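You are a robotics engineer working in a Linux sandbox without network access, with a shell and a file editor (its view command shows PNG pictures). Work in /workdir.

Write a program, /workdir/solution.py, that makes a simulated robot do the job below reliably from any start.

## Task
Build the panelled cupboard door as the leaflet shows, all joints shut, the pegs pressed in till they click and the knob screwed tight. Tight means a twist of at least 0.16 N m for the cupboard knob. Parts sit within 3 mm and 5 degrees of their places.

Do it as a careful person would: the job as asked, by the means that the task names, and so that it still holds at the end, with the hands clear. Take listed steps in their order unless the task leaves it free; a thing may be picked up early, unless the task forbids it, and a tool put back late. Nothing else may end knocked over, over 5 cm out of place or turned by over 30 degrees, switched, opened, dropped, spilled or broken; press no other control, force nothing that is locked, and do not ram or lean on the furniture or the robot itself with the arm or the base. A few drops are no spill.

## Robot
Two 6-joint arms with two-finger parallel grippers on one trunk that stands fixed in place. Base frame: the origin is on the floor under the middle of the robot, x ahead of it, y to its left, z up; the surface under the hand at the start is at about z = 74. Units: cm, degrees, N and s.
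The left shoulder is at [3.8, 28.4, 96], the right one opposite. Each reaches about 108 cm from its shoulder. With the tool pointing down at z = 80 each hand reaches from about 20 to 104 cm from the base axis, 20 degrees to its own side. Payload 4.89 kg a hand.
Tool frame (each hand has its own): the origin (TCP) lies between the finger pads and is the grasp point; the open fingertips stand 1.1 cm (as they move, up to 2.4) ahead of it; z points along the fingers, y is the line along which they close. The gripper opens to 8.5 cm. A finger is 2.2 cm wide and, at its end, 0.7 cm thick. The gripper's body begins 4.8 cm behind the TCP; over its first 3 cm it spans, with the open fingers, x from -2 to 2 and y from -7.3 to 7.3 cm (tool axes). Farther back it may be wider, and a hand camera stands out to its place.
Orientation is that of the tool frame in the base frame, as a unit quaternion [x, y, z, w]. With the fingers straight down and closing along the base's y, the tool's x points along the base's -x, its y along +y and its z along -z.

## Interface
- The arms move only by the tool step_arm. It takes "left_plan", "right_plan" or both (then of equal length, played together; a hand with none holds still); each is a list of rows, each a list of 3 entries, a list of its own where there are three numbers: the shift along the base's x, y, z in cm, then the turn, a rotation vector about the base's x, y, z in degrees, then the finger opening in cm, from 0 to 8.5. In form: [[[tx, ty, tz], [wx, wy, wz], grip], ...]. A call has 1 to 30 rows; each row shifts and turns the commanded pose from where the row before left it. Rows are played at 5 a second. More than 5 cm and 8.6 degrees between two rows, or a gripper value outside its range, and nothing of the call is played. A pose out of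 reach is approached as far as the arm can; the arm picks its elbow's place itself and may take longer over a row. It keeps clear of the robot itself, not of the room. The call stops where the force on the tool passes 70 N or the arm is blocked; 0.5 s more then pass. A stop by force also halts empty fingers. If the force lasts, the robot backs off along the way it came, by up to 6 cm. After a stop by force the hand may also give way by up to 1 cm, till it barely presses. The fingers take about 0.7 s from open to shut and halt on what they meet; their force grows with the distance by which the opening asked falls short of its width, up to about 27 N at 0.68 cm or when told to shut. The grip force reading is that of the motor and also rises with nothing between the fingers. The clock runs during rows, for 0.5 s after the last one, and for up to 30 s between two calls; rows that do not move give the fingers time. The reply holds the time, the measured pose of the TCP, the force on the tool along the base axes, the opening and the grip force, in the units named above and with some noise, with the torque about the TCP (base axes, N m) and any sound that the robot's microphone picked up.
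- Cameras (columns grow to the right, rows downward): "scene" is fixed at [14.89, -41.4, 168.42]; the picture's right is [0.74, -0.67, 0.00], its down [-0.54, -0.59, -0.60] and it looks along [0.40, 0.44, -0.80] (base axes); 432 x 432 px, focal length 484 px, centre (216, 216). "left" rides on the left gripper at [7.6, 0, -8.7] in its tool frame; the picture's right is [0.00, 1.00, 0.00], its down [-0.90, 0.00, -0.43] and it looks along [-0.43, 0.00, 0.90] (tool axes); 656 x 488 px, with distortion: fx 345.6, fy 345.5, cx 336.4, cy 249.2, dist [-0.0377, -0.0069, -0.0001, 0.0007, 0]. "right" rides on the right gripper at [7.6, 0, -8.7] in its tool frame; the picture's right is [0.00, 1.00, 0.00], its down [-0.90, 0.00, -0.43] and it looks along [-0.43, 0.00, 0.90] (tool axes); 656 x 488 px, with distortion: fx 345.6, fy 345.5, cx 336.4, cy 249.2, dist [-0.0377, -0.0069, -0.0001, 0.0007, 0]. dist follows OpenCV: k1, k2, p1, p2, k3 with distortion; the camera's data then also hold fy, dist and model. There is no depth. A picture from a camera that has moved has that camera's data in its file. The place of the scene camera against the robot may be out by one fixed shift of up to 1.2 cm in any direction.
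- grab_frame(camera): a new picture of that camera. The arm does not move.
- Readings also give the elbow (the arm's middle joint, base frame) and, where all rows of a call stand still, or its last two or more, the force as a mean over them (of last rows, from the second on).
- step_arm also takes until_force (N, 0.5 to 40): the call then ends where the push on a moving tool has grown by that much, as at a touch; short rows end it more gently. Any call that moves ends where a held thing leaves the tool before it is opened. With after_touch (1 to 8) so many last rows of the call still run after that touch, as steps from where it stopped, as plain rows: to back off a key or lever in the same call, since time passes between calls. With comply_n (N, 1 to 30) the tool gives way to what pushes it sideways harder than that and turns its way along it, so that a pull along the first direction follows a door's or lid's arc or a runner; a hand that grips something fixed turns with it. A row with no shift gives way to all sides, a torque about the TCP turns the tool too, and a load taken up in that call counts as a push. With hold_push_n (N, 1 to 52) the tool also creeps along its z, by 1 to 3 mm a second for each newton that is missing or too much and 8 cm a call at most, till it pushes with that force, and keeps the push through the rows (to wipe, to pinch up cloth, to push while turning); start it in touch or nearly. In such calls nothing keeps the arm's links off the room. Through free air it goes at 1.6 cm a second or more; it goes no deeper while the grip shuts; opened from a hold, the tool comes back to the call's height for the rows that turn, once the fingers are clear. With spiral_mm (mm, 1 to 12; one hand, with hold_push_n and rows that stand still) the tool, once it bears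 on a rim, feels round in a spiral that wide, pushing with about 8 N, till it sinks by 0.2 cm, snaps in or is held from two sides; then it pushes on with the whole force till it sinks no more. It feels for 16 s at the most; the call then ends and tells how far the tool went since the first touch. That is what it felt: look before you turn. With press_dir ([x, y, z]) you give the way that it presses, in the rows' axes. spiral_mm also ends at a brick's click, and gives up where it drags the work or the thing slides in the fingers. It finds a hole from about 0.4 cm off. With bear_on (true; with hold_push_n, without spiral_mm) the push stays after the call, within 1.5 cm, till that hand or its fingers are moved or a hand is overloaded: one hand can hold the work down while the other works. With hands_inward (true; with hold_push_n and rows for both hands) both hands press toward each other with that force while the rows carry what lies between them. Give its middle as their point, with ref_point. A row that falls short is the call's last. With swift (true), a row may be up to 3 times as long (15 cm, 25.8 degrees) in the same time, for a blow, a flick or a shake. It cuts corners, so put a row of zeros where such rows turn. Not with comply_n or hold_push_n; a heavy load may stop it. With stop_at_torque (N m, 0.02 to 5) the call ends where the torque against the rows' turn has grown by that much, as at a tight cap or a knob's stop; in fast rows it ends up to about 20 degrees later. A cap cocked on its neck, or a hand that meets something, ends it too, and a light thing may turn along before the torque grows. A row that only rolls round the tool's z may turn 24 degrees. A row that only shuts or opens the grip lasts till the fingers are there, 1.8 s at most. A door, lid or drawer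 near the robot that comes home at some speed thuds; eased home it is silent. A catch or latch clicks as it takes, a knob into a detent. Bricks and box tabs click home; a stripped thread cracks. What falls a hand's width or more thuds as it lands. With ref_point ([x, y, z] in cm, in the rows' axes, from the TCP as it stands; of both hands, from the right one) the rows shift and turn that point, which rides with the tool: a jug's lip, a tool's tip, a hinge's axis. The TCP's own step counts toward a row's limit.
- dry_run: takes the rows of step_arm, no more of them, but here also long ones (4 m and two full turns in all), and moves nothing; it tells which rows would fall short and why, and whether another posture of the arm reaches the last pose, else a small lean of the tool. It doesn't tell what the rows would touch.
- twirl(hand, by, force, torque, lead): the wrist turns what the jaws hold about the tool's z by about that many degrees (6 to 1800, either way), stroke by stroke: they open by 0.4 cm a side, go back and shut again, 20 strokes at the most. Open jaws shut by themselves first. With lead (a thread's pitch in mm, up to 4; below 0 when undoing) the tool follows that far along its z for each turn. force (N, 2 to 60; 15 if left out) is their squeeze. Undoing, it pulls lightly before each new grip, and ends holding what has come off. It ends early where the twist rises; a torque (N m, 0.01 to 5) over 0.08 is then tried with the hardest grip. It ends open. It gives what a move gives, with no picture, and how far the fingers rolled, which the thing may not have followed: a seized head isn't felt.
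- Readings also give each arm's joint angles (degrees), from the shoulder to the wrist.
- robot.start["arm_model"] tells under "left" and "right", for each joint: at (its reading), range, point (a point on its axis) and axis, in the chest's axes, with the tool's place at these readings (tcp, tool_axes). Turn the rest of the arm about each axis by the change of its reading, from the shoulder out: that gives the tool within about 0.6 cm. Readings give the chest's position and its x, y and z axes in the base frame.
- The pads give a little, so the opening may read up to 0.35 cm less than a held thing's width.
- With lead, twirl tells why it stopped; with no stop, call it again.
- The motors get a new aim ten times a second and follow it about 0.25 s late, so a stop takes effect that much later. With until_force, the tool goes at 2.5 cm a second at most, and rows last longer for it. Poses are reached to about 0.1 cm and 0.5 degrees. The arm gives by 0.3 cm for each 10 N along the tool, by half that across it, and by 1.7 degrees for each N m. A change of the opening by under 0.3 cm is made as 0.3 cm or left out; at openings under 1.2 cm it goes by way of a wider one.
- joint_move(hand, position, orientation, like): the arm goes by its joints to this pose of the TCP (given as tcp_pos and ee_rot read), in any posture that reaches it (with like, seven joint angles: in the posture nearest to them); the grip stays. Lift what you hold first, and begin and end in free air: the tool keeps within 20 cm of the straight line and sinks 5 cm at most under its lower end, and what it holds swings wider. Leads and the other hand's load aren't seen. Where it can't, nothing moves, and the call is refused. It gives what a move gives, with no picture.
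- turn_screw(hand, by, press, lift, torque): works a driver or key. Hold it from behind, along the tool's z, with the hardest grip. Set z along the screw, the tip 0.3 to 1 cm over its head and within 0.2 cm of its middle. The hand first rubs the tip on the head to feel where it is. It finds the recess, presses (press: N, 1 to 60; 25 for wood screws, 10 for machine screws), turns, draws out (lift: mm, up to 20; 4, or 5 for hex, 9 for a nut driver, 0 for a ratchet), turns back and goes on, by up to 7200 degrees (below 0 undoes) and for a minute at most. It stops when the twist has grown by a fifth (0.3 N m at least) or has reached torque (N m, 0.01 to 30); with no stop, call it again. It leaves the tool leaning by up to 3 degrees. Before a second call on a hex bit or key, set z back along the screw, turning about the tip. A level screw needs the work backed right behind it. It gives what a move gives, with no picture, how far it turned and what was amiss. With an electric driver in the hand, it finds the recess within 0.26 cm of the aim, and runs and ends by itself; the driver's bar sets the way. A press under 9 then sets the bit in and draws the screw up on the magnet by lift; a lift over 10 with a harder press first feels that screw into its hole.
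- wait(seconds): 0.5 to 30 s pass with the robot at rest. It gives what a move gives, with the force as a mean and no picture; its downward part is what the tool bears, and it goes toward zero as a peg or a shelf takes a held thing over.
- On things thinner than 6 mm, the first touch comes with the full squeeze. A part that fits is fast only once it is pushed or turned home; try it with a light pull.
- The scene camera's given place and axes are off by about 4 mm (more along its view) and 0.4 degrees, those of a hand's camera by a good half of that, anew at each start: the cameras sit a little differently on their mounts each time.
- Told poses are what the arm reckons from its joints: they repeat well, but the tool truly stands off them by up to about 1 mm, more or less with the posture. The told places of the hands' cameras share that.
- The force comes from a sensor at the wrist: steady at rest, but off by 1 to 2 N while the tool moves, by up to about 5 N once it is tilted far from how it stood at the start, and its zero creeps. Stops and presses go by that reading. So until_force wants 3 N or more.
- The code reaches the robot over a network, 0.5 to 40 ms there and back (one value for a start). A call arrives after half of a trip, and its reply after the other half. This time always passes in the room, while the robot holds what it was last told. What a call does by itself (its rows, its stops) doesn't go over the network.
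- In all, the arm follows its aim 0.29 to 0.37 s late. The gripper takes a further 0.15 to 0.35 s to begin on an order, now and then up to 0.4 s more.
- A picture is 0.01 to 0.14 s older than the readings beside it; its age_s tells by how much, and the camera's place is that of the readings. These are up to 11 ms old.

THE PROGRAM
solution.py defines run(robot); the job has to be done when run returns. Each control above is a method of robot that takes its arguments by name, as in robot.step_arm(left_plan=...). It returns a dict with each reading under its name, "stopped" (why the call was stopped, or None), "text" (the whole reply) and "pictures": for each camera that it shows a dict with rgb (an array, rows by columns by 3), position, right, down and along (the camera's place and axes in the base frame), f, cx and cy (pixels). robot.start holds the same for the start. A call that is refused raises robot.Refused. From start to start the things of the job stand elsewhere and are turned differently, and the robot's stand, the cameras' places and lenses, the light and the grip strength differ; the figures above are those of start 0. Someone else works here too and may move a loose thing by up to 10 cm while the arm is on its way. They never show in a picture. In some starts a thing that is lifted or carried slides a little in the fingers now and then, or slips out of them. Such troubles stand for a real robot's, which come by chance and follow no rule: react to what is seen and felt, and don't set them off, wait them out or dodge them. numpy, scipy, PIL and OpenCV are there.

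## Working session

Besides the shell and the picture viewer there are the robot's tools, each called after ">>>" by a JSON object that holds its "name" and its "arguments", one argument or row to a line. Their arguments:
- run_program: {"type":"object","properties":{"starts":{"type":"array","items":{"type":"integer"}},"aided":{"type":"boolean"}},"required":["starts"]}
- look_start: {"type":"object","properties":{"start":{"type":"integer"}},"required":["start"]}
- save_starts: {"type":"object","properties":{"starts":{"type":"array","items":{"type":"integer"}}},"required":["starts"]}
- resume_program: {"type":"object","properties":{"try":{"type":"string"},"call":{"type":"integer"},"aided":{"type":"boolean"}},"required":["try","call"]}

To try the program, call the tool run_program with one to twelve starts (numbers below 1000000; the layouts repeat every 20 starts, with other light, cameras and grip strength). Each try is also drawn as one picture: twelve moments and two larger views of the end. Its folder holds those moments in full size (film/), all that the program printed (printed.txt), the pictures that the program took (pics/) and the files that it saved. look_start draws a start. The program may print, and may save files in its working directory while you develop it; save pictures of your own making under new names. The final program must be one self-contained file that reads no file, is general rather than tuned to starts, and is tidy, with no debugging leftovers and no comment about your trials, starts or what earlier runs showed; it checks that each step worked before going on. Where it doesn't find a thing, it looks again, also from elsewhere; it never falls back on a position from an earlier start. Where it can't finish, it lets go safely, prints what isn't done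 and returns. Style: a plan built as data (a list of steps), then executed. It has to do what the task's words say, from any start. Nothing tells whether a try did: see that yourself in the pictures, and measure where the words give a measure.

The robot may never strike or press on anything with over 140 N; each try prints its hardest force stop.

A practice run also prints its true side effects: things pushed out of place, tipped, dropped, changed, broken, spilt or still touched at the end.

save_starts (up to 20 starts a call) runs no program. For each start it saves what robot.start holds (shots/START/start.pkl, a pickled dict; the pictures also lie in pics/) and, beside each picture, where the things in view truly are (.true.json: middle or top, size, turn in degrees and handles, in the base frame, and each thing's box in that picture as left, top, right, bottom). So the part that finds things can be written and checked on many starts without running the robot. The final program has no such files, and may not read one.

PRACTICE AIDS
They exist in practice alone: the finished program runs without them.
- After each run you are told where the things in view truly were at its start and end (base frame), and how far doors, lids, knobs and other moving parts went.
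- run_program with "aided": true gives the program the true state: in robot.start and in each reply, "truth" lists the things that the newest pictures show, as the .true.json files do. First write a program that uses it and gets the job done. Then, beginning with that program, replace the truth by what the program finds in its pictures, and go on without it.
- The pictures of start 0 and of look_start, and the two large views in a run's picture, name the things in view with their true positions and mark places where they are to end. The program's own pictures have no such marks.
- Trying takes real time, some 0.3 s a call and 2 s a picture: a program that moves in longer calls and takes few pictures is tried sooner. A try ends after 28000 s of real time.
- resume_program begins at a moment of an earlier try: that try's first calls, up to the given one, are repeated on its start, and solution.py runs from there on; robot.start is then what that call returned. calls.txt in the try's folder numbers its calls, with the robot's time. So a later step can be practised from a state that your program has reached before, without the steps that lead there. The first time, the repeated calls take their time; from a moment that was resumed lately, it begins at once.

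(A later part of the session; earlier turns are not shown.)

>>> {"name": "run_program", "arguments": {
  "starts": [60,61,62,63,64,65,66,67,68,69,70,71],
  "aided": true
}}

```text
start 60: the program ran to its end; ended at 468 s after 281 calls; force stops 0; side effects: none; picture: runs/040_start60/film.png
truly, at the start (base frame, cm): hinge stile middle [66.2, 3.6, 75.3], turned -44.0 degrees; knob stile middle [77.8, -35.7, 75.9], turned 172.0 degrees; end rail middle [53.2, 44.4, 75.3], turned -160.0 degrees; dark middle rail middle [68.7, 46.3, 75.3], turned 14.0 degrees; end rail middle [60.1, 26.5, 75.3], turned 104.0 degrees; raised panel middle [82.0, 42.6, 75.3], turned -178.0 degrees; raised panel middle [57.3, -20.9, 75.3], turned -111.0 degrees; joint peg middle [71.5, -14.1, 76.9], turned -99.0 degrees; joint peg middle [70.9, -17.7, 76.9], turned -99.0 degrees; joint peg middle [70.3, -21.2, 76.9], turned -99.0 degrees; joint peg middle [75.0, -14.7, 76.9], turned -99.0 degrees; joint peg middle [74.5, -18.3, 76.9], turned -99.0 degrees; joint peg middle [73.9, -21.8, 76.9], turned -99.0 degrees; cupboard knob middle [91.9, -24.3, 75.6], turned -133.0 degrees; joint peg block middle [72.7, -18.0, 75.0], turned -99.0 degrees
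truly, at the end (base frame, cm): hinge stile middle [79.5, 7.2, 75.3], turned -90.0 degrees; knob stile middle [77.8, -35.7, 75.9], turned 172.0 degrees; end rail middle [63.2, 16.1, 76.1], turned -115.0 degrees; dark middle rail middle [68.7, 46.3, 75.3], turned 14.0 degrees; end rail middle [71.3, 19.7, 75.3], turned 90.0 degrees; raised panel middle [82.0, 42.6, 75.3], turned -178.0 degrees; raised panel middle [57.3, -20.9, 75.3], turned -111.0 degrees; joint peg middle [71.5, -14.1, 76.9], turned -99.0 degrees; joint peg middle [70.9, -17.7, 76.9], turned -99.0 degrees; joint peg middle [70.3, -21.2, 76.9], turned -99.0 degrees; joint peg middle [75.0, -14.7, 76.9], turned -99.0 degrees; joint peg middle [74.5, -18.3, 76.9], turned -99.0 degrees; joint peg middle [73.9, -21.8, 76.9], turned -99.0 degrees; cupboard knob middle [91.9, -24.3, 75.6], turned -133.0 degrees
hinge stile: stopped in row 4 (left hand): the held thing left the tool; the commanded pose is now the measured one
right rail: the end rail has left the fingers
right rail: the end rail is not seen where it lay
right rail: the end rail is not seen where it lay
right rail: the end rail is not seen where it lay
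right rail: the end rail is not seen where it lay
right rail: the end rail is not seen where it lay
Not done: right rail, middle rail, left panel, right panel, knob stile, joints shut

start 61: the program ran to its end; ended at 478 s after 289 calls; force stops 0; side effects: none; picture: runs/040_start61/film.png
truly, at the start (base frame, cm): hinge stile middle [82.0, 13.3, 75.3], turned -97.0 degrees; knob stile middle [84.2, -28.6, 75.9], turned 9.0 degrees; end rail middle [63.7, 32.1, 75.3], turned -135.0 degrees; dark middle rail middle [60.4, 52.5, 75.3], turned 171.0 degrees; end rail middle [77.8, 56.7, 75.3], turned -128.0 degrees; raised panel middle [80.8, 40.8, 75.3], turned 175.0 degrees; raised panel middle [66.5, 13.9, 75.3], turned 52.0 degrees; joint peg middle [64.3, -3.8, 76.9], turned -68.0 degrees; joint peg middle [65.7, -7.1, 76.9], turned -68.0 degrees; joint peg middle [67.1, -10.4, 76.9], turned -68.0 degrees; joint peg middle [67.7, -2.4, 76.9], turned -68.0 degrees; joint peg middle [69.0, -5.7, 76.9], turned -68.0 degrees; joint peg middle [70.4, -9.1, 76.9], turned -68.0 degrees; cupboard knob middle [62.1, -22.6, 75.6], turned 146.0 degrees; joint peg block middle [67.4, -6.4, 75.0], turned -68.0 degrees
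truly, at the end (base frame, cm): hinge stile middle [84.5, 16.6, 75.3], turned -90.0 degrees; knob stile middle [84.2, -28.6, 75.9], turned 9.0 degrees; end rail middle [76.3, 29.1, 75.3], turned 90.0 degrees; dark middle rail middle [60.4, 52.5, 75.3], turned 171.0 degrees; end rail middle [77.8, 56.7, 75.3], turned -128.0 degrees; raised panel middle [72.7, 43.5, 75.3], turned 90.0 degrees; raised panel middle [72.1, -1.2, 76.7], turned 80.0 degrees; joint peg middle [64.3, -3.8, 76.9], turned -68.0 degrees; joint peg middle [65.7, -7.1, 76.9], turned -68.0 degrees; joint peg middle [67.0, -10.5, 76.9], turned -68.0 degrees; joint peg middle [64.8, -2.0, 76.4], turned -116.0 degrees; joint peg middle [68.8, -6.2, 76.9], turned -55.0 degrees; joint peg middle [70.3, -9.1, 76.9], turned -69.0 degrees; cupboard knob middle [62.1, -22.6, 75.6], turned 146.0 degrees
left rail: stopped in row 19 (left hand): the held thing left the tool; the commanded pose is now the measured one
right rail: the panel has left the fingers
right rail: the panel is not seen where it lay
right rail: the panel is not seen where it lay
right rail: the panel is not seen where it lay
right rail: the panel is not seen where it lay
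right rail: the panel is not seen where it lay
Not done: right rail, middle rail, left panel, right panel, knob stile, joints shut

start 62: the program ran to its end; ended at 456 s after 274 calls; force stops 0; side effects: none; picture: runs/040_start62/film.png
truly, at the start (base frame, cm): hinge stile middle [68.0, -0.1, 75.3], turned -91.0 degrees; knob stile middle [57.0, -43.2, 75.9], turned -178.0 degrees; end rail middle [53.5, 2.8, 75.3], turned 144.0 degrees; dark middle rail middle [46.0, 22.6, 75.3], turned 33.0 degrees; end rail middle [48.7, 43.6, 75.3], turned -104.0 degrees; raised panel middle [80.0, 38.8, 75.3], turned -68.0 degrees; raised panel middle [49.2, -24.0, 75.3], turned -81.0 degrees; joint peg middle [69.0, -22.3, 76.9], turned -113.0 degrees; joint peg middle [67.5, -25.6, 76.9], turned -113.0 degrees; joint peg middle [66.1, -28.9, 76.9], turned -113.0 degrees; joint peg middle [72.3, -23.7, 76.9], turned -113.0 degrees; joint peg middle [70.9, -27.0, 76.9], turned -113.0 degrees; joint peg middle [69.4, -30.3, 76.9], turned -113.0 degrees; cupboard knob middle [46.2, -9.6, 75.6], turned 9.0 degrees; door leaflet middle [84.6, 3.1, 87.3], turned -90.0 degrees; joint peg block middle [69.2, -26.3, 75.0], turned -113.0 degrees
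truly, at the end (base frame, cm): hinge stile middle [69.5, 0.0, 75.3], turned -90.0 degrees; knob stile middle [57.0, -43.2, 75.9], turned -178.0 degrees; end rail middle [61.3, 12.5, 75.3], turned 90.0 degrees; dark middle rail middle [48.7, 23.9, 75.3], turned 90.0 degrees; end rail middle [51.3, 30.6, 76.0], turned 84.0 degrees; raised panel middle [80.0, 38.8, 75.3], turned -68.0 degrees; raised panel middle [49.2, -24.0, 75.3], turned -81.0 degrees; joint peg middle [69.0, -22.3, 76.9], turned -113.0 degrees; joint peg middle [67.5, -25.6, 76.9], turned -113.0 degrees; joint peg middle [66.1, -28.9, 76.9], turned -113.0 degrees; joint peg middle [72.3, -23.7, 76.9], turned -113.0 degrees; joint peg middle [70.9, -27.0, 76.9], turned -113.0 degrees; joint peg middle [69.4, -30.3, 76.9], turned -113.0 degrees; cupboard knob middle [60.7, -23.9, 75.6], turned -21.0 degrees; joint peg block middle [69.2, -26.3, 75.0], turned -113.0 degrees
right rail: the end rail has left the fingers
right rail: the end rail is not seen where it lay
right rail: the end rail is not seen where it lay
right rail: the end rail is not seen where it lay
right rail: the end rail is not seen where it lay
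right rail: the end rail is not seen where it lay
Not done: right rail, middle rail, left panel, right panel, knob stile, joints shut

start 63: the program ran to its end; ended at 793 s after 464 calls; force stops 0; side effects: none; picture: runs/040_start63/film.png
truly, at the start (base frame, cm): hinge stile middle [77.5, 1.4, 75.3], turned -91.0 degrees; knob stile middle [72.1, -40.8, 75.9], turned 178.0 degrees; end rail middle [57.6, 21.6, 75.3], turned -116.0 degrees; dark middle rail middle [64.7, 36.9, 75.3], turned -100.0 degrees; end rail middle [63.5, 3.8, 75.3], turned 139.0 degrees; raised panel middle [74.4, 23.8, 75.3], turned 90.0 degrees; raised panel middle [64.3, -16.3, 75.3], turned -175.0 degrees; joint peg middle [76.2, -25.1, 76.9], turned -88.0 degrees; joint peg middle [76.3, -28.7, 76.9], turned -88.0 degrees; joint peg middle [76.5, -32.3, 76.9], turned -88.0 degrees; joint peg middle [79.8, -25.0, 76.9], turned -88.0 degrees; joint peg middle [79.9, -28.6, 76.9], turned -88.0 degrees; joint peg middle [80.1, -32.2, 76.9], turned -88.0 degrees; cupboard knob middle [50.8, -26.6, 75.6], turned -130.0 degrees; joint peg block middle [78.1, -28.7, 75.0], turned -88.0 degrees; door leaflet middle [93.9, -3.0, 87.3], turned -90.0 degrees
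truly, at the end (base frame, cm): hinge stile middle [79.5, 1.1, 75.3], turned -90.0 degrees; knob stile middle [72.1, -40.8, 75.9], turned 178.0 degrees; end rail middle [71.3, -11.3, 75.3], turned -90.0 degrees; dark middle rail middle [71.3, 1.1, 75.3], turned -90.0 degrees; end rail middle [71.3, 13.4, 75.3], turned 91.0 degrees; raised panel middle [67.9, 18.6, 76.1], turned 93.0 degrees; raised panel middle [63.3, -25.5, 75.3], turned 90.0 degrees; joint peg middle [76.2, -25.1, 76.9], turned -88.0 degrees; joint peg middle [76.3, -28.7, 76.9], turned -88.0 degrees; joint peg middle [79.8, -25.0, 76.9], turned -88.0 degrees; joint peg middle [79.9, -28.6, 76.9], turned -88.0 degrees; joint peg middle [80.1, -32.2, 76.9], turned -88.0 degrees; cupboard knob middle [50.8, -26.6, 75.6], turned -130.0 degrees
right rail: the end rail has left the fingers
middle rail: the fingers met something on their way down to the dark rail
middle rail: the dark rail has left the fingers
left panel: the panel has left the fingers
left panel: there is no way to move the panel aside
left panel: there is no way to move the panel aside
left panel: there is no way to move the panel aside
left panel: there is no way to move the panel aside
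left panel: there is no way to move the panel aside
Not done: left panel, right panel, knob stile, joints shut

start 64: the program ran to its end; ended at 466 s after 289 calls; force stops 0; side effects: none; picture: runs/040_start64/film.png
truly, at the start (base frame, cm): hinge stile middle [77.8, 9.7, 75.3], turned -91.0 degrees; knob stile middle [71.5, -27.9, 75.9], turned 10.0 degrees; end rail middle [62.5, 15.1, 75.3], turned 71.0 degrees; dark middle rail middle [70.4, 30.6, 75.3], turned 4.0 degrees; end rail middle [59.8, 53.5, 75.3], turned -122.0 degrees; raised panel middle [82.0, 47.5, 75.3], turned -97.0 degrees; raised panel middle [64.4, -1.9, 75.3], turned 78.0 degrees; joint peg middle [68.6, -12.4, 76.9], turned -86.0 degrees; joint peg middle [68.9, -16.0, 76.9], turned -86.0 degrees; joint peg middle [69.2, -19.5, 76.9], turned -86.0 degrees; joint peg middle [72.2, -12.1, 76.9], turned -86.0 degrees; joint peg middle [72.5, -15.7, 76.9], turned -86.0 degrees; joint peg middle [72.7, -19.3, 76.9], turned -86.0 degrees; cupboard knob middle [53.6, -17.3, 75.6], turned 33.0 degrees; joint peg block middle [70.7, -15.8, 75.0], turned -86.0 degrees
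truly, at the end (base frame, cm): hinge stile middle [79.5, 9.7, 75.3], turned -90.0 degrees; knob stile middle [71.5, -27.9, 75.9], turned 10.0 degrees; end rail middle [71.3, 22.2, 75.3], turned 90.0 degrees; dark middle rail middle [69.2, 34.0, 75.3], turned 90.0 degrees; end rail middle [71.3, -2.7, 75.3], turned -90.0 degrees; raised panel middle [82.0, 47.5, 75.3], turned -97.0 degrees; raised panel middle [60.5, 16.3, 76.0], turned 91.0 degrees; joint peg middle [68.6, -12.4, 76.9], turned -86.0 degrees; joint peg middle [68.9, -16.0, 76.9], turned -86.0 degrees; joint peg middle [69.2, -19.5, 76.9], turned -86.0 degrees; joint peg middle [72.2, -12.1, 76.9], turned -86.0 degrees; joint peg middle [72.5, -15.7, 76.9], turned -86.0 degrees; joint peg middle [72.7, -19.3, 76.9], turned -86.0 degrees; cupboard knob middle [53.6, -17.3, 75.6], turned 33.0 degrees
right rail: the panel has left the fingers
middle rail: the panel is not seen where it lay
middle rail: the fingers met something on their way down to the panel
middle rail: stopped in row 3 (left hand): the held thing left the tool; the commanded pose is now the measured one
middle rail: the fingers met something on their way down to the panel
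middle rail: the fingers met something on their way down to the panel
middle rail: the fingers met something on their way down to the panel
Not done: middle rail, left panel, right panel, knob stile, joints shut

start 65: the program ran to its end; ended at 286 s after 186 calls; force stops 0; side effects: none; picture: runs/040_start65/film.png
truly, at the start (base frame, cm): hinge stile middle [69.4, -3.0, 75.3], turned -90.0 degrees; knob stile middle [62.3, -44.6, 75.9], turned -174.0 degrees; end rail middle [50.8, 10.2, 75.3], turned 52.0 degrees; dark middle rail middle [55.9, 30.0, 75.3], turned -89.0 degrees; end rail middle [49.7, 38.8, 75.3], turned 74.0 degrees; raised panel middle [54.9, -8.6, 75.3], turned 57.0 degrees; raised panel middle [47.0, -27.6, 75.3], turned 166.0 degrees; joint peg middle [57.3, -29.4, 76.9], turned -55.0 degrees; joint peg middle [59.4, -32.3, 76.9], turned -55.0 degrees; joint peg middle [61.4, -35.3, 76.9], turned -55.0 degrees; joint peg middle [60.3, -27.3, 76.9], turned -55.0 degrees; joint peg middle [62.4, -30.3, 76.9], turned -55.0 degrees; joint peg middle [64.4, -33.2, 76.9], turned -55.0 degrees; cupboard knob middle [75.6, -28.5, 75.6], turned -130.0 degrees; joint peg block middle [60.9, -31.3, 75.0], turned -55.0 degrees; door leaflet middle [83.9, -3.0, 87.3], turned -90.0 degrees
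truly, at the end (base frame, cm): hinge stile middle [69.4, -3.0, 75.3], turned -90.0 degrees; knob stile middle [62.3, -44.6, 75.9], turned -174.0 degrees; end rail middle [50.4, 10.2, 75.3], turned 49.0 degrees; dark middle rail middle [55.9, 30.0, 75.3], turned -89.0 degrees; end rail middle [49.7, 38.8, 75.3], turned 74.0 degrees; raised panel middle [63.6, 10.2, 76.9], turned 83.0 degrees; raised panel middle [47.0, -27.6, 75.3], turned 166.0 degrees; joint peg middle [57.3, -29.4, 76.9], turned -55.0 degrees; joint peg middle [59.4, -32.3, 76.9], turned -55.0 degrees; joint peg middle [61.4, -35.3, 76.9], turned -55.0 degrees; joint peg middle [60.3, -27.3, 76.9], turned -55.0 degrees; joint peg middle [62.4, -30.3, 76.9], turned -55.0 degrees; joint peg middle [64.4, -33.2, 76.9], turned -55.0 degrees; cupboard knob middle [75.6, -28.5, 75.6], turned -130.0 degrees; joint peg block middle [60.9, -31.3, 75.0], turned -55.0 degrees
hinge stile: the panel has left the fingers
hinge stile: the panel is not seen where it lay
hinge stile: the panel is not seen where it lay
hinge stile: the panel is not seen where it lay
hinge stile: the panel is not seen where it lay
hinge stile: the panel is not seen where it lay
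Not done: hinge stile, left rail, right rail, middle rail, left panel, right panel, knob stile, joints shut

start 66: the program ran to its end; ended at 678 s after 418 calls; force stops 0; side effects: none; picture: runs/040_start66/film.png
truly, at the start (base frame, cm): hinge stile middle [78.4, 8.8, 75.3], turned -92.0 degrees; knob stile middle [70.0, -26.2, 75.9], turned -176.0 degrees; end rail middle [63.0, 24.7, 75.3], turned 171.0 degrees; dark middle rail middle [54.0, 28.8, 75.3], turned -176.0 degrees; end rail middle [58.5, 53.5, 75.3], turned -62.0 degrees; raised panel middle [83.8, 45.9, 75.3], turned 49.0 degrees; raised panel middle [56.7, -1.2, 75.3], turned 149.0 degrees; joint peg middle [73.4, -11.2, 76.9], turned -92.0 degrees; joint peg middle [73.3, -14.8, 76.9], turned -92.0 degrees; joint peg middle [73.2, -18.4, 76.9], turned -92.0 degrees; joint peg middle [77.0, -11.3, 76.9], turned -92.0 degrees; joint peg middle [76.9, -14.9, 76.9], turned -92.0 degrees; joint peg middle [76.8, -18.5, 76.9], turned -92.0 degrees; cupboard knob middle [64.5, 12.5, 75.6], turned -179.0 degrees; joint peg block middle [75.1, -14.9, 75.0], turned -92.0 degrees; door leaflet middle [94.3, 13.3, 87.3], turned -88.0 degrees
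truly, at the end (base frame, cm): hinge stile middle [79.5, 9.1, 75.3], turned -90.0 degrees; knob stile middle [70.0, -26.2, 75.9], turned -176.0 degrees; end rail middle [71.3, 21.7, 75.3], turned 90.0 degrees; dark middle rail middle [71.3, 9.1, 75.3], turned -90.0 degrees; end rail middle [71.3, -3.3, 75.3], turned -90.0 degrees; raised panel middle [66.7, 21.0, 78.0], turned 82.0 degrees; raised panel middle [71.4, 15.4, 75.3], turned 90.0 degrees; joint peg middle [73.4, -11.2, 76.9], turned -92.0 degrees; joint peg middle [73.3, -14.8, 76.9], turned -92.0 degrees; joint peg middle [73.2, -18.4, 76.9], turned -92.0 degrees; joint peg middle [77.0, -11.3, 76.9], turned -92.0 degrees; joint peg middle [76.9, -14.9, 76.9], turned -92.0 degrees; joint peg middle [76.8, -18.5, 76.9], turned -92.0 degrees; cupboard knob middle [65.1, 32.5, 75.6], turned -165.0 degrees
right rail: the panel has left the fingers
middle rail: the dark rail has left the fingers
left panel: the panel has left the fingers
right panel: the panel has left the fingers
right panel: the panel is not found
right panel: the end rail is not found
right panel: the panel is not found
right panel: the panel is not found
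right panel: the end rail is not found
Not done: right panel, knob stile, joints shut

start 67: the program ran to its end; ended at 747 s after 435 calls; force stops 0; side effects: none; picture: runs/040_start67/film.png
truly, at the start (base frame, cm): hinge stile middle [82.1, 4.9, 75.3], turned -91.0 degrees; knob stile middle [71.3, -42.8, 75.9], turned -176.0 degrees; end rail middle [73.9, 36.5, 75.3], turned -83.0 degrees; dark middle rail middle [65.9, 26.6, 75.3], turned 68.0 degrees; end rail middle [67.3, 9.1, 75.3], turned 51.0 degrees; raised panel middle [93.9, 40.4, 75.3], turned 175.0 degrees; raised panel middle [66.0, -27.9, 75.3], turned -15.0 degrees; joint peg middle [79.3, -16.3, 76.9], turned -84.0 degrees; joint peg middle [79.7, -19.9, 76.9], turned -84.0 degrees; joint peg middle [80.1, -23.5, 76.9], turned -84.0 degrees; joint peg middle [82.9, -15.9, 76.9], turned -84.0 degrees; joint peg middle [83.3, -19.5, 76.9], turned -84.0 degrees; joint peg middle [83.6, -23.1, 76.9], turned -84.0 degrees; cupboard knob middle [71.2, -2.4, 75.6], turned 166.0 degrees; joint peg block middle [81.5, -19.7, 75.0], turned -84.0 degrees; door leaflet middle [99.6, 3.2, 87.3], turned -89.0 degrees
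truly, at the end (base frame, cm): hinge stile middle [84.5, 5.1, 75.3], turned -90.0 degrees; knob stile middle [71.3, -42.8, 75.9], turned -176.0 degrees; end rail middle [76.3, -7.5, 75.3], turned -90.0 degrees; dark middle rail middle [76.3, 4.9, 75.3], turned 91.0 degrees; end rail middle [76.2, 17.7, 75.3], turned 89.0 degrees; raised panel middle [78.6, 23.4, 76.9], turned 137.0 degrees; raised panel middle [76.4, 11.4, 75.3], turned 90.0 degrees; joint peg middle [79.4, -16.3, 76.9], turned -84.0 degrees; joint peg middle [79.7, -19.9, 76.9], turned -84.0 degrees; joint peg middle [82.9, -15.9, 76.9], turned -84.0 degrees; cupboard knob middle [75.9, -19.4, 75.6], turned 145.0 degrees
right rail: the end rail has left the fingers
middle rail: the dark rail has left the fingers
left panel: the panel has left the fingers
right panel: the panel has left the fingers
right panel: the panel is not seen where it lay
right panel: the panel is not seen where it lay
right panel: the panel is not seen where it lay
right panel: the panel is not seen where it lay
right panel: the panel is not seen where it lay
Not done: right panel, knob stile, joints shut

start 68: the program ran to its end; ended at 743 s after 449 calls; force stops 0; side effects: none; picture: runs/040_start68/film.png
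truly, at the start (base frame, cm): hinge stile middle [58.6, 3.3, 75.3], turned -178.0 degrees; knob stile middle [59.6, -42.1, 75.9], turned 175.0 degrees; end rail middle [55.0, 17.5, 75.3], turned -143.0 degrees; dark middle rail middle [55.1, 30.6, 75.3], turned 85.0 degrees; end rail middle [58.9, 45.9, 75.3], turned 116.0 degrees; raised panel middle [82.2, 35.0, 75.3], turned -45.0 degrees; raised panel middle [54.0, -28.7, 75.3], turned 88.0 degrees; joint peg middle [71.9, -22.4, 76.9], turned -115.0 degrees; joint peg middle [70.4, -25.7, 76.9], turned -115.0 degrees; joint peg middle [68.9, -29.0, 76.9], turned -115.0 degrees; joint peg middle [75.1, -23.9, 76.9], turned -115.0 degrees; joint peg middle [73.6, -27.2, 76.9], turned -115.0 degrees; joint peg middle [72.2, -30.5, 76.9], turned -115.0 degrees; cupboard knob middle [49.8, -11.0, 75.6], turned -148.0 degrees; joint peg block middle [72.0, -26.5, 75.0], turned -115.0 degrees; door leaflet middle [88.9, 2.0, 87.3], turned -90.0 degrees
truly, at the end (base frame, cm): hinge stile middle [74.5, 1.9, 75.3], turned -90.0 degrees; knob stile middle [59.6, -42.1, 75.9], turned 175.0 degrees; end rail middle [66.3, 14.4, 75.3], turned 90.0 degrees; dark middle rail middle [58.4, 21.0, 76.0], turned -140.0 degrees; end rail middle [66.3, -10.6, 75.3], turned -90.0 degrees; raised panel middle [82.2, 35.0, 75.3], turned -45.0 degrees; raised panel middle [54.0, -28.7, 75.3], turned 88.0 degrees; joint peg middle [71.9, -22.4, 76.9], turned -115.0 degrees; joint peg middle [70.4, -25.7, 76.9], turned -115.0 degrees; joint peg middle [68.9, -29.0, 76.9], turned -115.0 degrees; joint peg middle [75.1, -23.9, 76.9], turned -115.0 degrees; joint peg block middle [72.0, -26.5, 75.0], turned -115.0 degrees
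hinge stile: the hinge stile has left the fingers
left rail: the fingers met something on their way down to the end rail
left rail: the end rail has left the fingers
right rail: the end rail has left the fingers
right rail: stopped in row 4 (left hand): the held thing left the tool; the commanded pose is now the measured one
middle rail: stopped in row 4 (left hand): the held thing left the tool; the commanded pose is now the measured one
middle rail: the dark rail has left the fingers
middle rail: the dark rail is not seen where it lay
middle rail: the dark rail is not seen where it lay
middle rail: the dark rail is not seen where it lay
middle rail: the dark rail is not seen where it lay
Not done: middle rail, left panel, right panel, knob stile, joints shut

start 69: the program ran to its end; ended at 753 s after 459 calls; force stops 0; side effects: none; picture: runs/040_start69/film.png
truly, at the start (base frame, cm): hinge stile middle [83.9, 6.4, 75.3], turned -90.0 degrees; knob stile middle [82.5, -35.0, 75.9], turned -166.0 degrees; end rail middle [64.8, 16.0, 75.3], turned 95.0 degrees; dark middle rail middle [67.4, 26.9, 75.3], turned 101.0 degrees; end rail middle [64.1, 36.5, 75.3], turned -92.0 degrees; raised panel middle [83.2, 40.5, 75.3], turned -56.0 degrees; raised panel middle [63.0, -7.1, 75.3], turned 74.0 degrees; joint peg middle [75.3, -13.3, 76.9], turned -91.0 degrees; joint peg middle [75.2, -16.9, 76.9], turned -91.0 degrees; joint peg middle [75.2, -20.5, 76.9], turned -91.0 degrees; joint peg middle [78.9, -13.4, 76.9], turned -91.0 degrees; joint peg middle [78.8, -17.0, 76.9], turned -91.0 degrees; joint peg middle [78.8, -20.6, 76.9], turned -91.0 degrees; cupboard knob middle [74.4, -4.3, 75.6], turned 1.0 degrees; joint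 peg block middle [77.0, -17.0, 75.0], turned -91.0 degrees
truly, at the end (base frame, cm): hinge stile middle [84.5, 7.0, 75.3], turned -90.0 degrees; knob stile middle [82.5, -35.0, 75.9], turned -166.0 degrees; end rail middle [76.3, 19.6, 75.3], turned 89.0 degrees; dark middle rail middle [76.3, 7.0, 75.3], turned 90.0 degrees; end rail middle [76.3, -5.5, 75.3], turned -90.0 degrees; raised panel middle [67.5, 13.9, 76.7], turned -79.0 degrees; raised panel middle [76.4, 13.2, 75.3], turned 90.0 degrees; joint peg middle [75.3, -13.3, 76.9], turned -91.0 degrees; joint peg middle [75.2, -16.9, 76.9], turned -91.0 degrees; joint peg middle [75.2, -20.5, 76.9], turned -91.0 degrees; joint peg middle [78.9, -13.4, 76.9], turned -91.0 degrees; joint peg middle [78.8, -17.0, 76.9], turned -91.0 degrees; joint peg middle [78.8, -20.6, 76.9], turned -91.0 degrees; cupboard knob middle [75.6, -27.9, 75.6], turned -14.0 degrees
right rail: the panel has left the fingers
middle rail: the dark rail has left the fingers
left panel: the panel has left the fingers
left panel: the fingers met something on their way down to the panel
right panel: the panel has left the fingers
right panel: the panel is not found
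right panel: the panel is not found
right panel: the panel is not found
right panel: the panel is not found
right panel: the panel is not found
Not done: right panel, knob stile, joints shut

start 70: the program ran to its end; ended at 339 s after 233 calls; force stops 0; side effects: none; picture: runs/040_start70/film.png
truly, at the start (base frame, cm): hinge stile middle [61.1, 10.3, 75.3], turned 176.0 degrees; knob stile middle [67.1, -36.4, 75.9], turned -176.0 degrees; end rail middle [55.9, 20.5, 75.3], turned 89.0 degrees; dark middle rail middle [59.4, 47.2, 75.3], turned 92.0 degrees; end rail middle [62.2, 35.6, 75.3], turned -126.0 degrees; raised panel middle [84.8, 32.6, 75.3], turned 43.0 degrees; raised panel middle [67.1, -3.8, 75.3], turned -17.0 degrees; joint peg middle [64.3, -21.7, 76.9], turned -100.0 degrees; joint peg middle [63.7, -25.2, 76.9], turned -100.0 degrees; joint peg middle [63.1, -28.8, 76.9], turned -100.0 degrees; joint peg middle [67.9, -22.3, 76.9], turned -100.0 degrees; joint peg middle [67.2, -25.9, 76.9], turned -100.0 degrees; joint peg middle [66.6, -29.4, 76.9], turned -100.0 degrees; cupboard knob middle [53.2, -22.9, 75.6], turned -11.0 degrees; joint peg block middle [65.5, -25.6, 75.0], turned -100.0 degrees; door leaflet middle [89.0, 0.6, 87.3], turned -93.0 degrees
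truly, at the end (base frame, cm): hinge stile middle [74.5, 2.0, 75.3], turned -90.0 degrees; knob stile middle [67.1, -36.4, 75.9], turned -176.0 degrees; end rail middle [55.9, 20.7, 75.3], turned 89.0 degrees; dark middle rail middle [59.4, 47.2, 75.3], turned 92.0 degrees; end rail middle [62.2, 35.6, 75.3], turned -126.0 degrees; raised panel middle [84.8, 32.6, 75.3], turned 43.0 degrees; raised panel middle [55.6, 21.1, 78.0], turned 49.0 degrees; joint peg middle [64.3, -21.7, 76.9], turned -100.0 degrees; joint peg middle [63.7, -25.2, 76.9], turned -100.0 degrees; joint peg middle [63.1, -28.8, 76.9], turned -100.0 degrees; joint peg middle [67.9, -22.3, 76.9], turned -100.0 degrees; joint peg middle [67.2, -25.9, 76.9], turned -100.0 degrees; joint peg middle [66.6, -29.4, 76.9], turned -100.0 degrees; cupboard knob middle [53.2, -22.9, 75.6], turned -11.0 degrees; joint peg block middle [65.5, -25.6, 75.0], turned -100.0 degrees
hinge stile: the panel has left the fingers
hinge stile: the panel is not found
left rail: there is no way to move the panel aside
left rail: the panel is not found
left rail: the panel is not found
left rail: the panel is not found
left rail: the panel is not found
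left rail: the panel is not found
Not done: left rail, right rail, middle rail, left panel, right panel, knob stile, joints shut

start 71: the program ran to its end; ended at 651 s after 408 calls; force stops 0; side effects: none; picture: runs/040_start71/film.png
truly, at the start (base frame, cm): hinge stile middle [73.3, -8.2, 75.3], turned -94.0 degrees; knob stile middle [61.1, -47.3, 75.9], turned 176.0 degrees; end rail middle [52.6, 18.0, 75.3], turned 101.0 degrees; dark middle rail middle [51.9, 31.2, 75.3], turned -70.0 degrees; end rail middle [51.9, 4.4, 75.3], turned 56.0 degrees; raised panel middle [74.0, 24.6, 75.3], turned 49.0 degrees; raised panel middle [53.2, -36.2, 75.3], turned -86.0 degrees; joint peg middle [66.1, -32.5, 76.9], turned -84.0 degrees; joint peg middle [66.5, -36.1, 76.9], turned -84.0 degrees; joint peg middle [66.8, -39.7, 76.9], turned -84.0 degrees; joint peg middle [69.7, -32.1, 76.9], turned -84.0 degrees; joint peg middle [70.0, -35.7, 76.9], turned -84.0 degrees; joint peg middle [70.4, -39.3, 76.9], turned -84.0 degrees; cupboard knob middle [65.5, -10.3, 75.6], turned 18.0 degrees; joint peg block middle [68.3, -35.9, 75.0], turned -84.0 degrees; door leaflet middle [88.9, -8.0, 87.3], turned -90.0 degrees
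truly, at the end (base frame, cm): hinge stile middle [74.5, -8.3, 75.3], turned -90.0 degrees; knob stile middle [61.1, -47.3, 75.9], turned 176.0 degrees; end rail middle [66.3, -20.8, 75.3], turned -90.0 degrees; dark middle rail middle [66.3, -8.5, 75.3], turned -88.0 degrees; end rail middle [66.3, 4.4, 75.3], turned 88.0 degrees; raised panel middle [54.8, -4.8, 76.3], turned 75.0 degrees; raised panel middle [66.4, -2.0, 75.3], turned -90.0 degrees; joint peg middle [66.1, -32.5, 76.9], turned -84.0 degrees; joint peg middle [66.5, -36.1, 76.9], turned -84.0 degrees; joint peg middle [66.8, -39.7, 76.9], turned -84.0 degrees; joint peg middle [70.0, -35.7, 76.9], turned -84.0 degrees; joint peg middle [70.4, -39.3, 76.9], turned -84.0 degrees; cupboard knob middle [66.5, 13.8, 75.6], turned 29.0 degrees; joint peg block middle [68.3, -35.9, 75.0], turned -84.0 degrees
right rail: the end rail has left the fingers
middle rail: the dark rail has left the fingers
left panel: the panel has left the fingers
right panel: the panel has left the fingers
right panel: the dark rail is not found
right panel: the dark rail is not found
right panel: the dark rail is not found
right panel: the dark rail is not found
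right panel: the dark rail is not found
Not done: right panel, knob stile, joints shut
```

```bash
cd /workdir; ls; ls dev runs | head -150; wc -l src/*; cat src/10_model.py src/20_view.py
```

```text
build.sh
data
dev
devbuild.sh
pics
runs
shots
solution.py
src
start0
view
dev:
a_tmp.py
base.py
brief.sh
cam.py
common.py
e1.py
e2.py
ed.py
exp_drop.py
exp_part.py
exp_pegs.py
exp_slip.py
exp_tip.py
layouts.py
lg.sh
logger.py
m1.py
m2.py
m3.py
peg_states.txt
pegfit.py
pg.sh
replay.py
sol.py
src_022
src_038
stats.py
t_a.py
t_att.py
t_att2.py
t_belief.py
t_cal.py
t_d.py
t_d2.py
t_d3.py
t_d4.py
t_d5.py
t_find.py
t_groove.py
t_k.py
t_k2.py
t_k3.py
t_k4.py
t_knob.py
t_knobcrop.py
t_lie_data.py
t_lying.py
t_map.py
t_mask.py
t_pegcomp.py
t_pegdata.py
t_pegfit.py
t_pegglob.py
t_pegneg.py
t_pegvar.py
t_plan.py
t_rank.py
t_rank2.py
t_tip.py
tile.py

runs:
002_start1
003_start0
004_start0
005_start0
006_start0
007_start0
008_start0
009_start0
010_start0
011_start0
012_start0
013_start0
014_start0
014_start1
014_start2
014_start3
014_start4
014_start5
014_start6
014_start7
014_start8
014_start9
015_start10
015_start11
015_start12
015_start13
015_start14
015_start15
015_start16
015_start17
015_start18
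015_start19
016_start0
016_start12
016_start3
017_start0
017_start12
018_start0
018_start1
018_start12
018_start15
018_start2
018_start3
019_start24
019_start25
019_start26
019_start27
019_start28
019_start29
019_start30
019_start31
019_start33
019_start34
019_start37
019_start39
020_start0
020_start1
020_start12
020_start16
020_start2
020_start4
020_start6
020_start9
021_start0
021_start11
021_start15
021_start18
021_start19
021_start2
021_start5
021_start7
022_start40
022_start41
022_start42
022_start43
022_start44
022_start45
022_start48
022_start52
022_start53
022_start55
022_start56
022_start58
023_start40
024_start41
025_start42
026_start43
  162 src/10_model.py
   85 src/20_view.py
   82 src/30_find.py
  330 src/35_fit.py
  126 src/40_arm.py
  213 src/50_bench.py
  340 src/60_handling.py
  269 src/70_steps.py
   51 src/80_run.py
 1658 total
"""Builds the panelled cupboard door against the batten on the table.

Units are cm, degrees and N, in the base frame. A flat pose is (x, y, yaw). Every part has its long side
along its own x and its groove, if it has just one, on its own +y side.
"""
import copy
import functools
import itertools
import re
from dataclasses import dataclass, replace

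import cv2
import numpy as np
from scipy.optimize import least_squares
from scipy.spatial import ConvexHull
from scipy.spatial.transform import Rotation

TABLE = 74.0
THICK = 2.7
HOVER = 6.5
RELEASE = .5
ROUND = 15
SIDE = {'left': 1, 'right': -1}
STILL = (0, 0, 0), (0, 0, 0)


@dataclass(frozen=True, eq=False)
class Kind:
    """The shape and look of a sort of thing, and the ways to hold it across its first box."""
    boxes: tuple                # concentric: half length, half width, bottom, top
    holes: tuple = ()           # x, y, z, radius
    colour: tuple = (0, 0, 0)   # against the table's: log brightness, log red/green, log green/blue
    symmetry: int = 360         # the least turn that leaves it the same
    floors: tuple = (.5,)       # heights for the fingertips, the best first
    shifts: tuple = (0,)        # distances of the grip from the middle
    lean: int = 30              # the most that the tool may lean
    tilt: float = 0             # how far it has fallen over, head toward -x

    @property
    def half(self):
        return np.max(self.boxes, 0)[:2]

    @property
    def width(self):
        return 2 * self.boxes[0][1]

    @property
    def middle(self):
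        return np.array([0, 0, TABLE + np.mean(self.boxes[0][2:])])


def peg_kind(tilt, level):
    """A peg that has fallen over so far, with its lowest point on a level. It is held toward its upper end."""
    c, s = abs(np.cos(np.radians(tilt))), np.sin(np.radians(tilt))
    rise = 2.15 * c + .45 * s
    floor = level + rise + .55 * c - .35 * s
    return Kind(((2.15 * s + .45 * c, .45, level, level + 2 * rise),), symmetry=360 if tilt else ROUND,
                floors=(floor - .2, floor, floor + .15, floor + .3) if tilt % 90 else (floor,),
                lean=70 if tilt else 35, tilt=tilt,
                shifts=(0, -1.2, 1.2) if tilt == 90 else (1.2 * s * np.sign(tilt - 90),))


STILE = Kind(((15.5, 2.2, 0, THICK),), tuple((x, .7, THICK, .46) for x in (-12.5, 0, 12.5)), (.4, .23, .19),
             floors=(.5, 2), shifts=(0, 2, -2, 3.6, -3.6), lean=20)
RAIL = Kind(((6, 2, 0, THICK), (8.8, 1.2, .92, 1.78)), tuple((x, 0, 1.78, .515) for x in (-7.5, 7.5)), (.38, .24, .18),
            floors=(.5, 1.95), shifts=(0, 2, -2, 3.6, -3.6))
DARK_RAIL = replace(RAIL, colour=(.15, .23, .07), symmetry=180)
PANEL = Kind(((4.5, 2.75, 0, THICK), (6.7, 4.85, .95, 1.75)), (), (.7, .11, .22), 180, (1.8,), (0, 2, -2), 0)
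BLOCK = Kind(((5.4, 3.6, 0, 2),), (), (.6, 0, .12), lean=0)
BATTEN = Kind(((17, .8, 0, 1.8),), tuple((x, 0, 1.8, .35) for x in (-14, 0, 14)), (.5, 0, .12))
KNOB = Kind(((1.5, 1.5, 0, 3.2),), symmetry=ROUND, floors=(1.5,), lean=35)
UPENDED_KNOB = replace(KNOB, floors=(.4,), tilt=180)
LYING_KNOB = Kind(((1.6, 1.5, 0, 2.9),), floors=(.4,), shifts=(-.6,), lean=70, tilt=90)
SEATED_KNOB = Kind(((1.5, 1.5, 3.3, 6.5),), symmetry=ROUND, floors=(4.5,), lean=0)
SOCKET = .8  # the level of a peg's tip in the block
PEG, PRESSED_PEG, STANDING_PEG, LYING_PEG = peg_kind(0, SOCKET), peg_kind(0, .35), peg_kind(0, 0), peg_kind(90, 0)
PEG_HEAD = replace(PEG, boxes=((0, 0, 0, 0),), floors=(4.75,))  # for the shut fingers
ENDWISE_PEGS = {90 + skew: Kind(((.45, 2.15, 0, .9),), symmetry=180, floors=(.1,), shifts=(0, shift, -shift), lean=0)
                for size, shift in ((0, .85), (8, .7), (16, .45), (24, .25)) for skew in (size, -size)}  # by their turn
STUD = np.array([6.2, -.2, 3.8])
PEG_SPOTS = [(x, y, 0) for y in (1.8, -1.8) for x in (3.6, 0, -3.6)]


@dataclass(frozen=True)
class Slot:
    """A part's place in the door, and the length of the lane along which it slides there. The door's origin
    lies on the batten's face, and its x points away from the robot."""
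    name: str
    part: str
    place: tuple
    lane: float


SLOTS = (Slot('hinge stile', 'hinge stile', (-2.2, 0, 90), 2.5),
         Slot('left rail', 'end rail', (-10.4, 12.5, 180), 4),
         Slot('right rail', 'end rail', (-10.4, -12.5, 0), 4),
         Slot('middle rail', 'dark rail', (-10.4, 0, 0), 4),
         Slot('left panel', 'panel', (-10.4, 6.25, 0), 16),
         Slot('right panel', 'panel', (-10.4, -6.25, 0), 16),
         Slot('knob stile', 'knob stile', (-18.6, 0, -90), 5.5))


@dataclass(eq=False)
class Thing:
    """Lies at its place on the table, or at that place on its base; the place is None while it is not known."""
    name: str
    kind: Kind
    place: tuple = None
    base: 'Thing' = None
    slot: Slot = None
    groove_seen: bool = False

    @property
    def pose(self):
        if self.base is None:
            return self.place
        return None if self.base.pose is None else compose(self.base.pose, self.place)


class Trouble(Exception):
    """A step did not work; the text says what was seen or felt."""


# ---------------------------------------------------------------- plane geometry

def wrap(angle, period=360):
    return (angle + period / 2) % period - period / 2


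def turn(yaw):
    c, s = np.cos(np.radians(yaw)), np.sin(np.radians(yaw))
    return np.array([[c, -s, 0], [s, c, 0], [0, 0, 1]])


def to_world(pose, points):
    """Points given against a flat pose on the table, in the base frame."""
    return np.asarray(points, float) @ turn(pose[2]).T + (pose[0], pose[1], TABLE)


def to_local(pose, points):
    return (np.asarray(points, float) - (pose[0], pose[1], TABLE)) @ turn(pose[2])


def compose(pose, offset):
    return np.append(to_world(pose, (offset[0], offset[1], 0))[:2], wrap(pose[2] + offset[2]))


def relative(pose, other):
    return np.append(to_local(pose, (other[0], other[1], 0))[:2], wrap(other[2] - pose[2]))


def unit(vectors):
    return vectors / (np.linalg.norm(vectors, axis=-1, keepdims=True) + 1e-9)


def corners(xs, ys, zs):
    return np.array(list(itertools.product(xs, ys, zs)), float)


def fingertip(opening):
    """How far the fingertips stand ahead of the TCP."""
    return 2.4 - .956 * (5.69 - np.sqrt(5.715 ** 2 - (opening / 2 - .52) ** 2))


# ---------------------------------------------------------------- pictures

CAMERA_AT = np.array([7.6, 0, -8.7])
CAMERA_AXES = np.array([[0, 1, 0], [-.903, 0, -.43], [-.43, 0, .903]])


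class View:
    """A hand camera's picture, with the pixels that the gripper hides marked."""

    def __init__(self, picture, opening, mount):
        self.rgb = picture['rgb'].astype(np.float32)
        self.told = np.array(picture['position']), np.array([picture[k] for k in ('right', 'down', 'along')])
        self.focal = np.array([picture['f'], picture.get('fy', picture['f'])])
        self.centre = np.array([picture['cx'], picture['cy']])
        self.dist = picture.get('dist', (0,) * 5)
        self.set_mount(mount)
        self.open_pixels = self.gripper_mask(opening, mount)
        self.red = cv2.GaussianBlur(self.rgb[..., 0] - .4 * self.rgb[..., 2], (0, 0), .8)
        self.log = np.log(cv2.GaussianBlur(self.rgb, (0, 0), .9) + 1)
        self.tint = None

    def set_mount(self, mount):
        """Corrects the told place by a shift and a rotation vector in the camera's own axes."""
        position, axes = self.told
        self.position = position + mount[:3] @ axes
        self.axes = Rotation.from_rotvec(mount[3:], degrees=True).as_matrix().T @ axes

    def lens(self, rays):
        x, y = np.moveaxis(rays[..., :2] / np.maximum(rays[..., 2:], 1e-3), -1, 0)
        k1, k2, p1, p2, k3 = self.dist
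        r2 = np.minimum(x * x + y * y, 2)
        scale = 1 + r2 * (k1 + r2 * (k2 + r2 * k3))
        bent = np.stack([x * scale + 2 * p1 * x * y + p2 * (r2 + 2 * x * x),
                         y * scale + 2 * p2 * x * y + p1 * (r2 + 2 * y * y)], -1)
        return np.clip(bent * self.focal + self.centre, -5000, 5000)

    def project(self, points):
        return self.lens((points - self.position) @ self.axes.T)

    def gripper_mask(self, opening, mount):
        mask = np.full(self.rgb.shape[:2], 1, np.uint8)
        half, tip = opening / 2, fingertip(opening)
        finger = corners((-1.3, 1.3), (half - .15, half + 1.4), (tip - 4.5, tip + .2))
        links = np.vstack([corners((-2, 2), (half - .2, half + 2.6), (tip - 3.9,)),
                           corners((-2, 2), (1.2, 8), (-6.2,))])
        palm = corners((-2, 2), (0, 5), (-7.5, -5.3))
        for body, side in itertools.product((finger, links, palm), (1, -1)):
            rays = (body * (1, side, 1) - CAMERA_AT) @ CAMERA_AXES.T - mount[:3]
            cv2.fillConvexPoly(mask, cv2.convexHull(self.lens(rays).astype(np.int32)), 0)
        mask[:2] = mask[-2:] = mask[:, :2] = mask[:, -2:] = 0
        return mask

    def sample(self, image, points):
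        """The image's values at points in the room, and whether the picture shows them."""
        shape, count = points.shape[:-1], points.size // 3
        uv = np.zeros((count // 512 + 1, 512, 2), np.float32)
        uv.reshape(-1, 2)[:count] = self.project(points.reshape(-1, 3))
        values = cv2.remap(image, uv, None, cv2.INTER_LINEAR, borderMode=cv2.BORDER_REPLICATE)
        shown = cv2.remap(self.open_pixels, uv, None, cv2.INTER_NEAREST).ravel()[:count] > 0
        return values.reshape(-1, *image.shape[2:])[:count].reshape(shape + image.shape[2:]), shown.reshape(shape)

    def change(self, points, steps):
        """How much the colour differs between a step before and a step behind each point, up to 1."""
        ahead, behind = (self.sample(self.log, points + way * steps)[0] for way in (1, -1))
        return np.tanh(np.linalg.norm(ahead - behind, axis=-1) / .2)

    def set_tint(self, bare_points):
        """Expresses the picture's colours against the table's, read at points that are mostly bare table."""
        red, green, blue = np.moveaxis(self.log, -1, 0)
        tint = np.dstack([self.log.mean(2), red - green, green - blue])
        values, shown = self.sample(tint, bare_points)
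        self.tint = tint - np.median(values[shown] if shown.sum() > 20 else tint[self.open_pixels > 0], 0)
        clipped = self.rgb[..., 0] > 245
        self.tint[clipped, 1] = np.maximum(self.tint[clipped, 1], self.tint[clipped, 2] / 2)

    def without(self, points):
        """The same view, with what lies behind a convex thing marked as not shown."""
        view = copy.copy(self)
        ahead = points[(points - self.position) @ self.axes[2] > 2]
        if len(ahead) > 2:
            hull = cv2.convexHull(self.project(ahead).astype(np.int32))
            view.open_pixels = cv2.fillConvexPoly(self.open_pixels.copy(), hull, 0)
        return view
```

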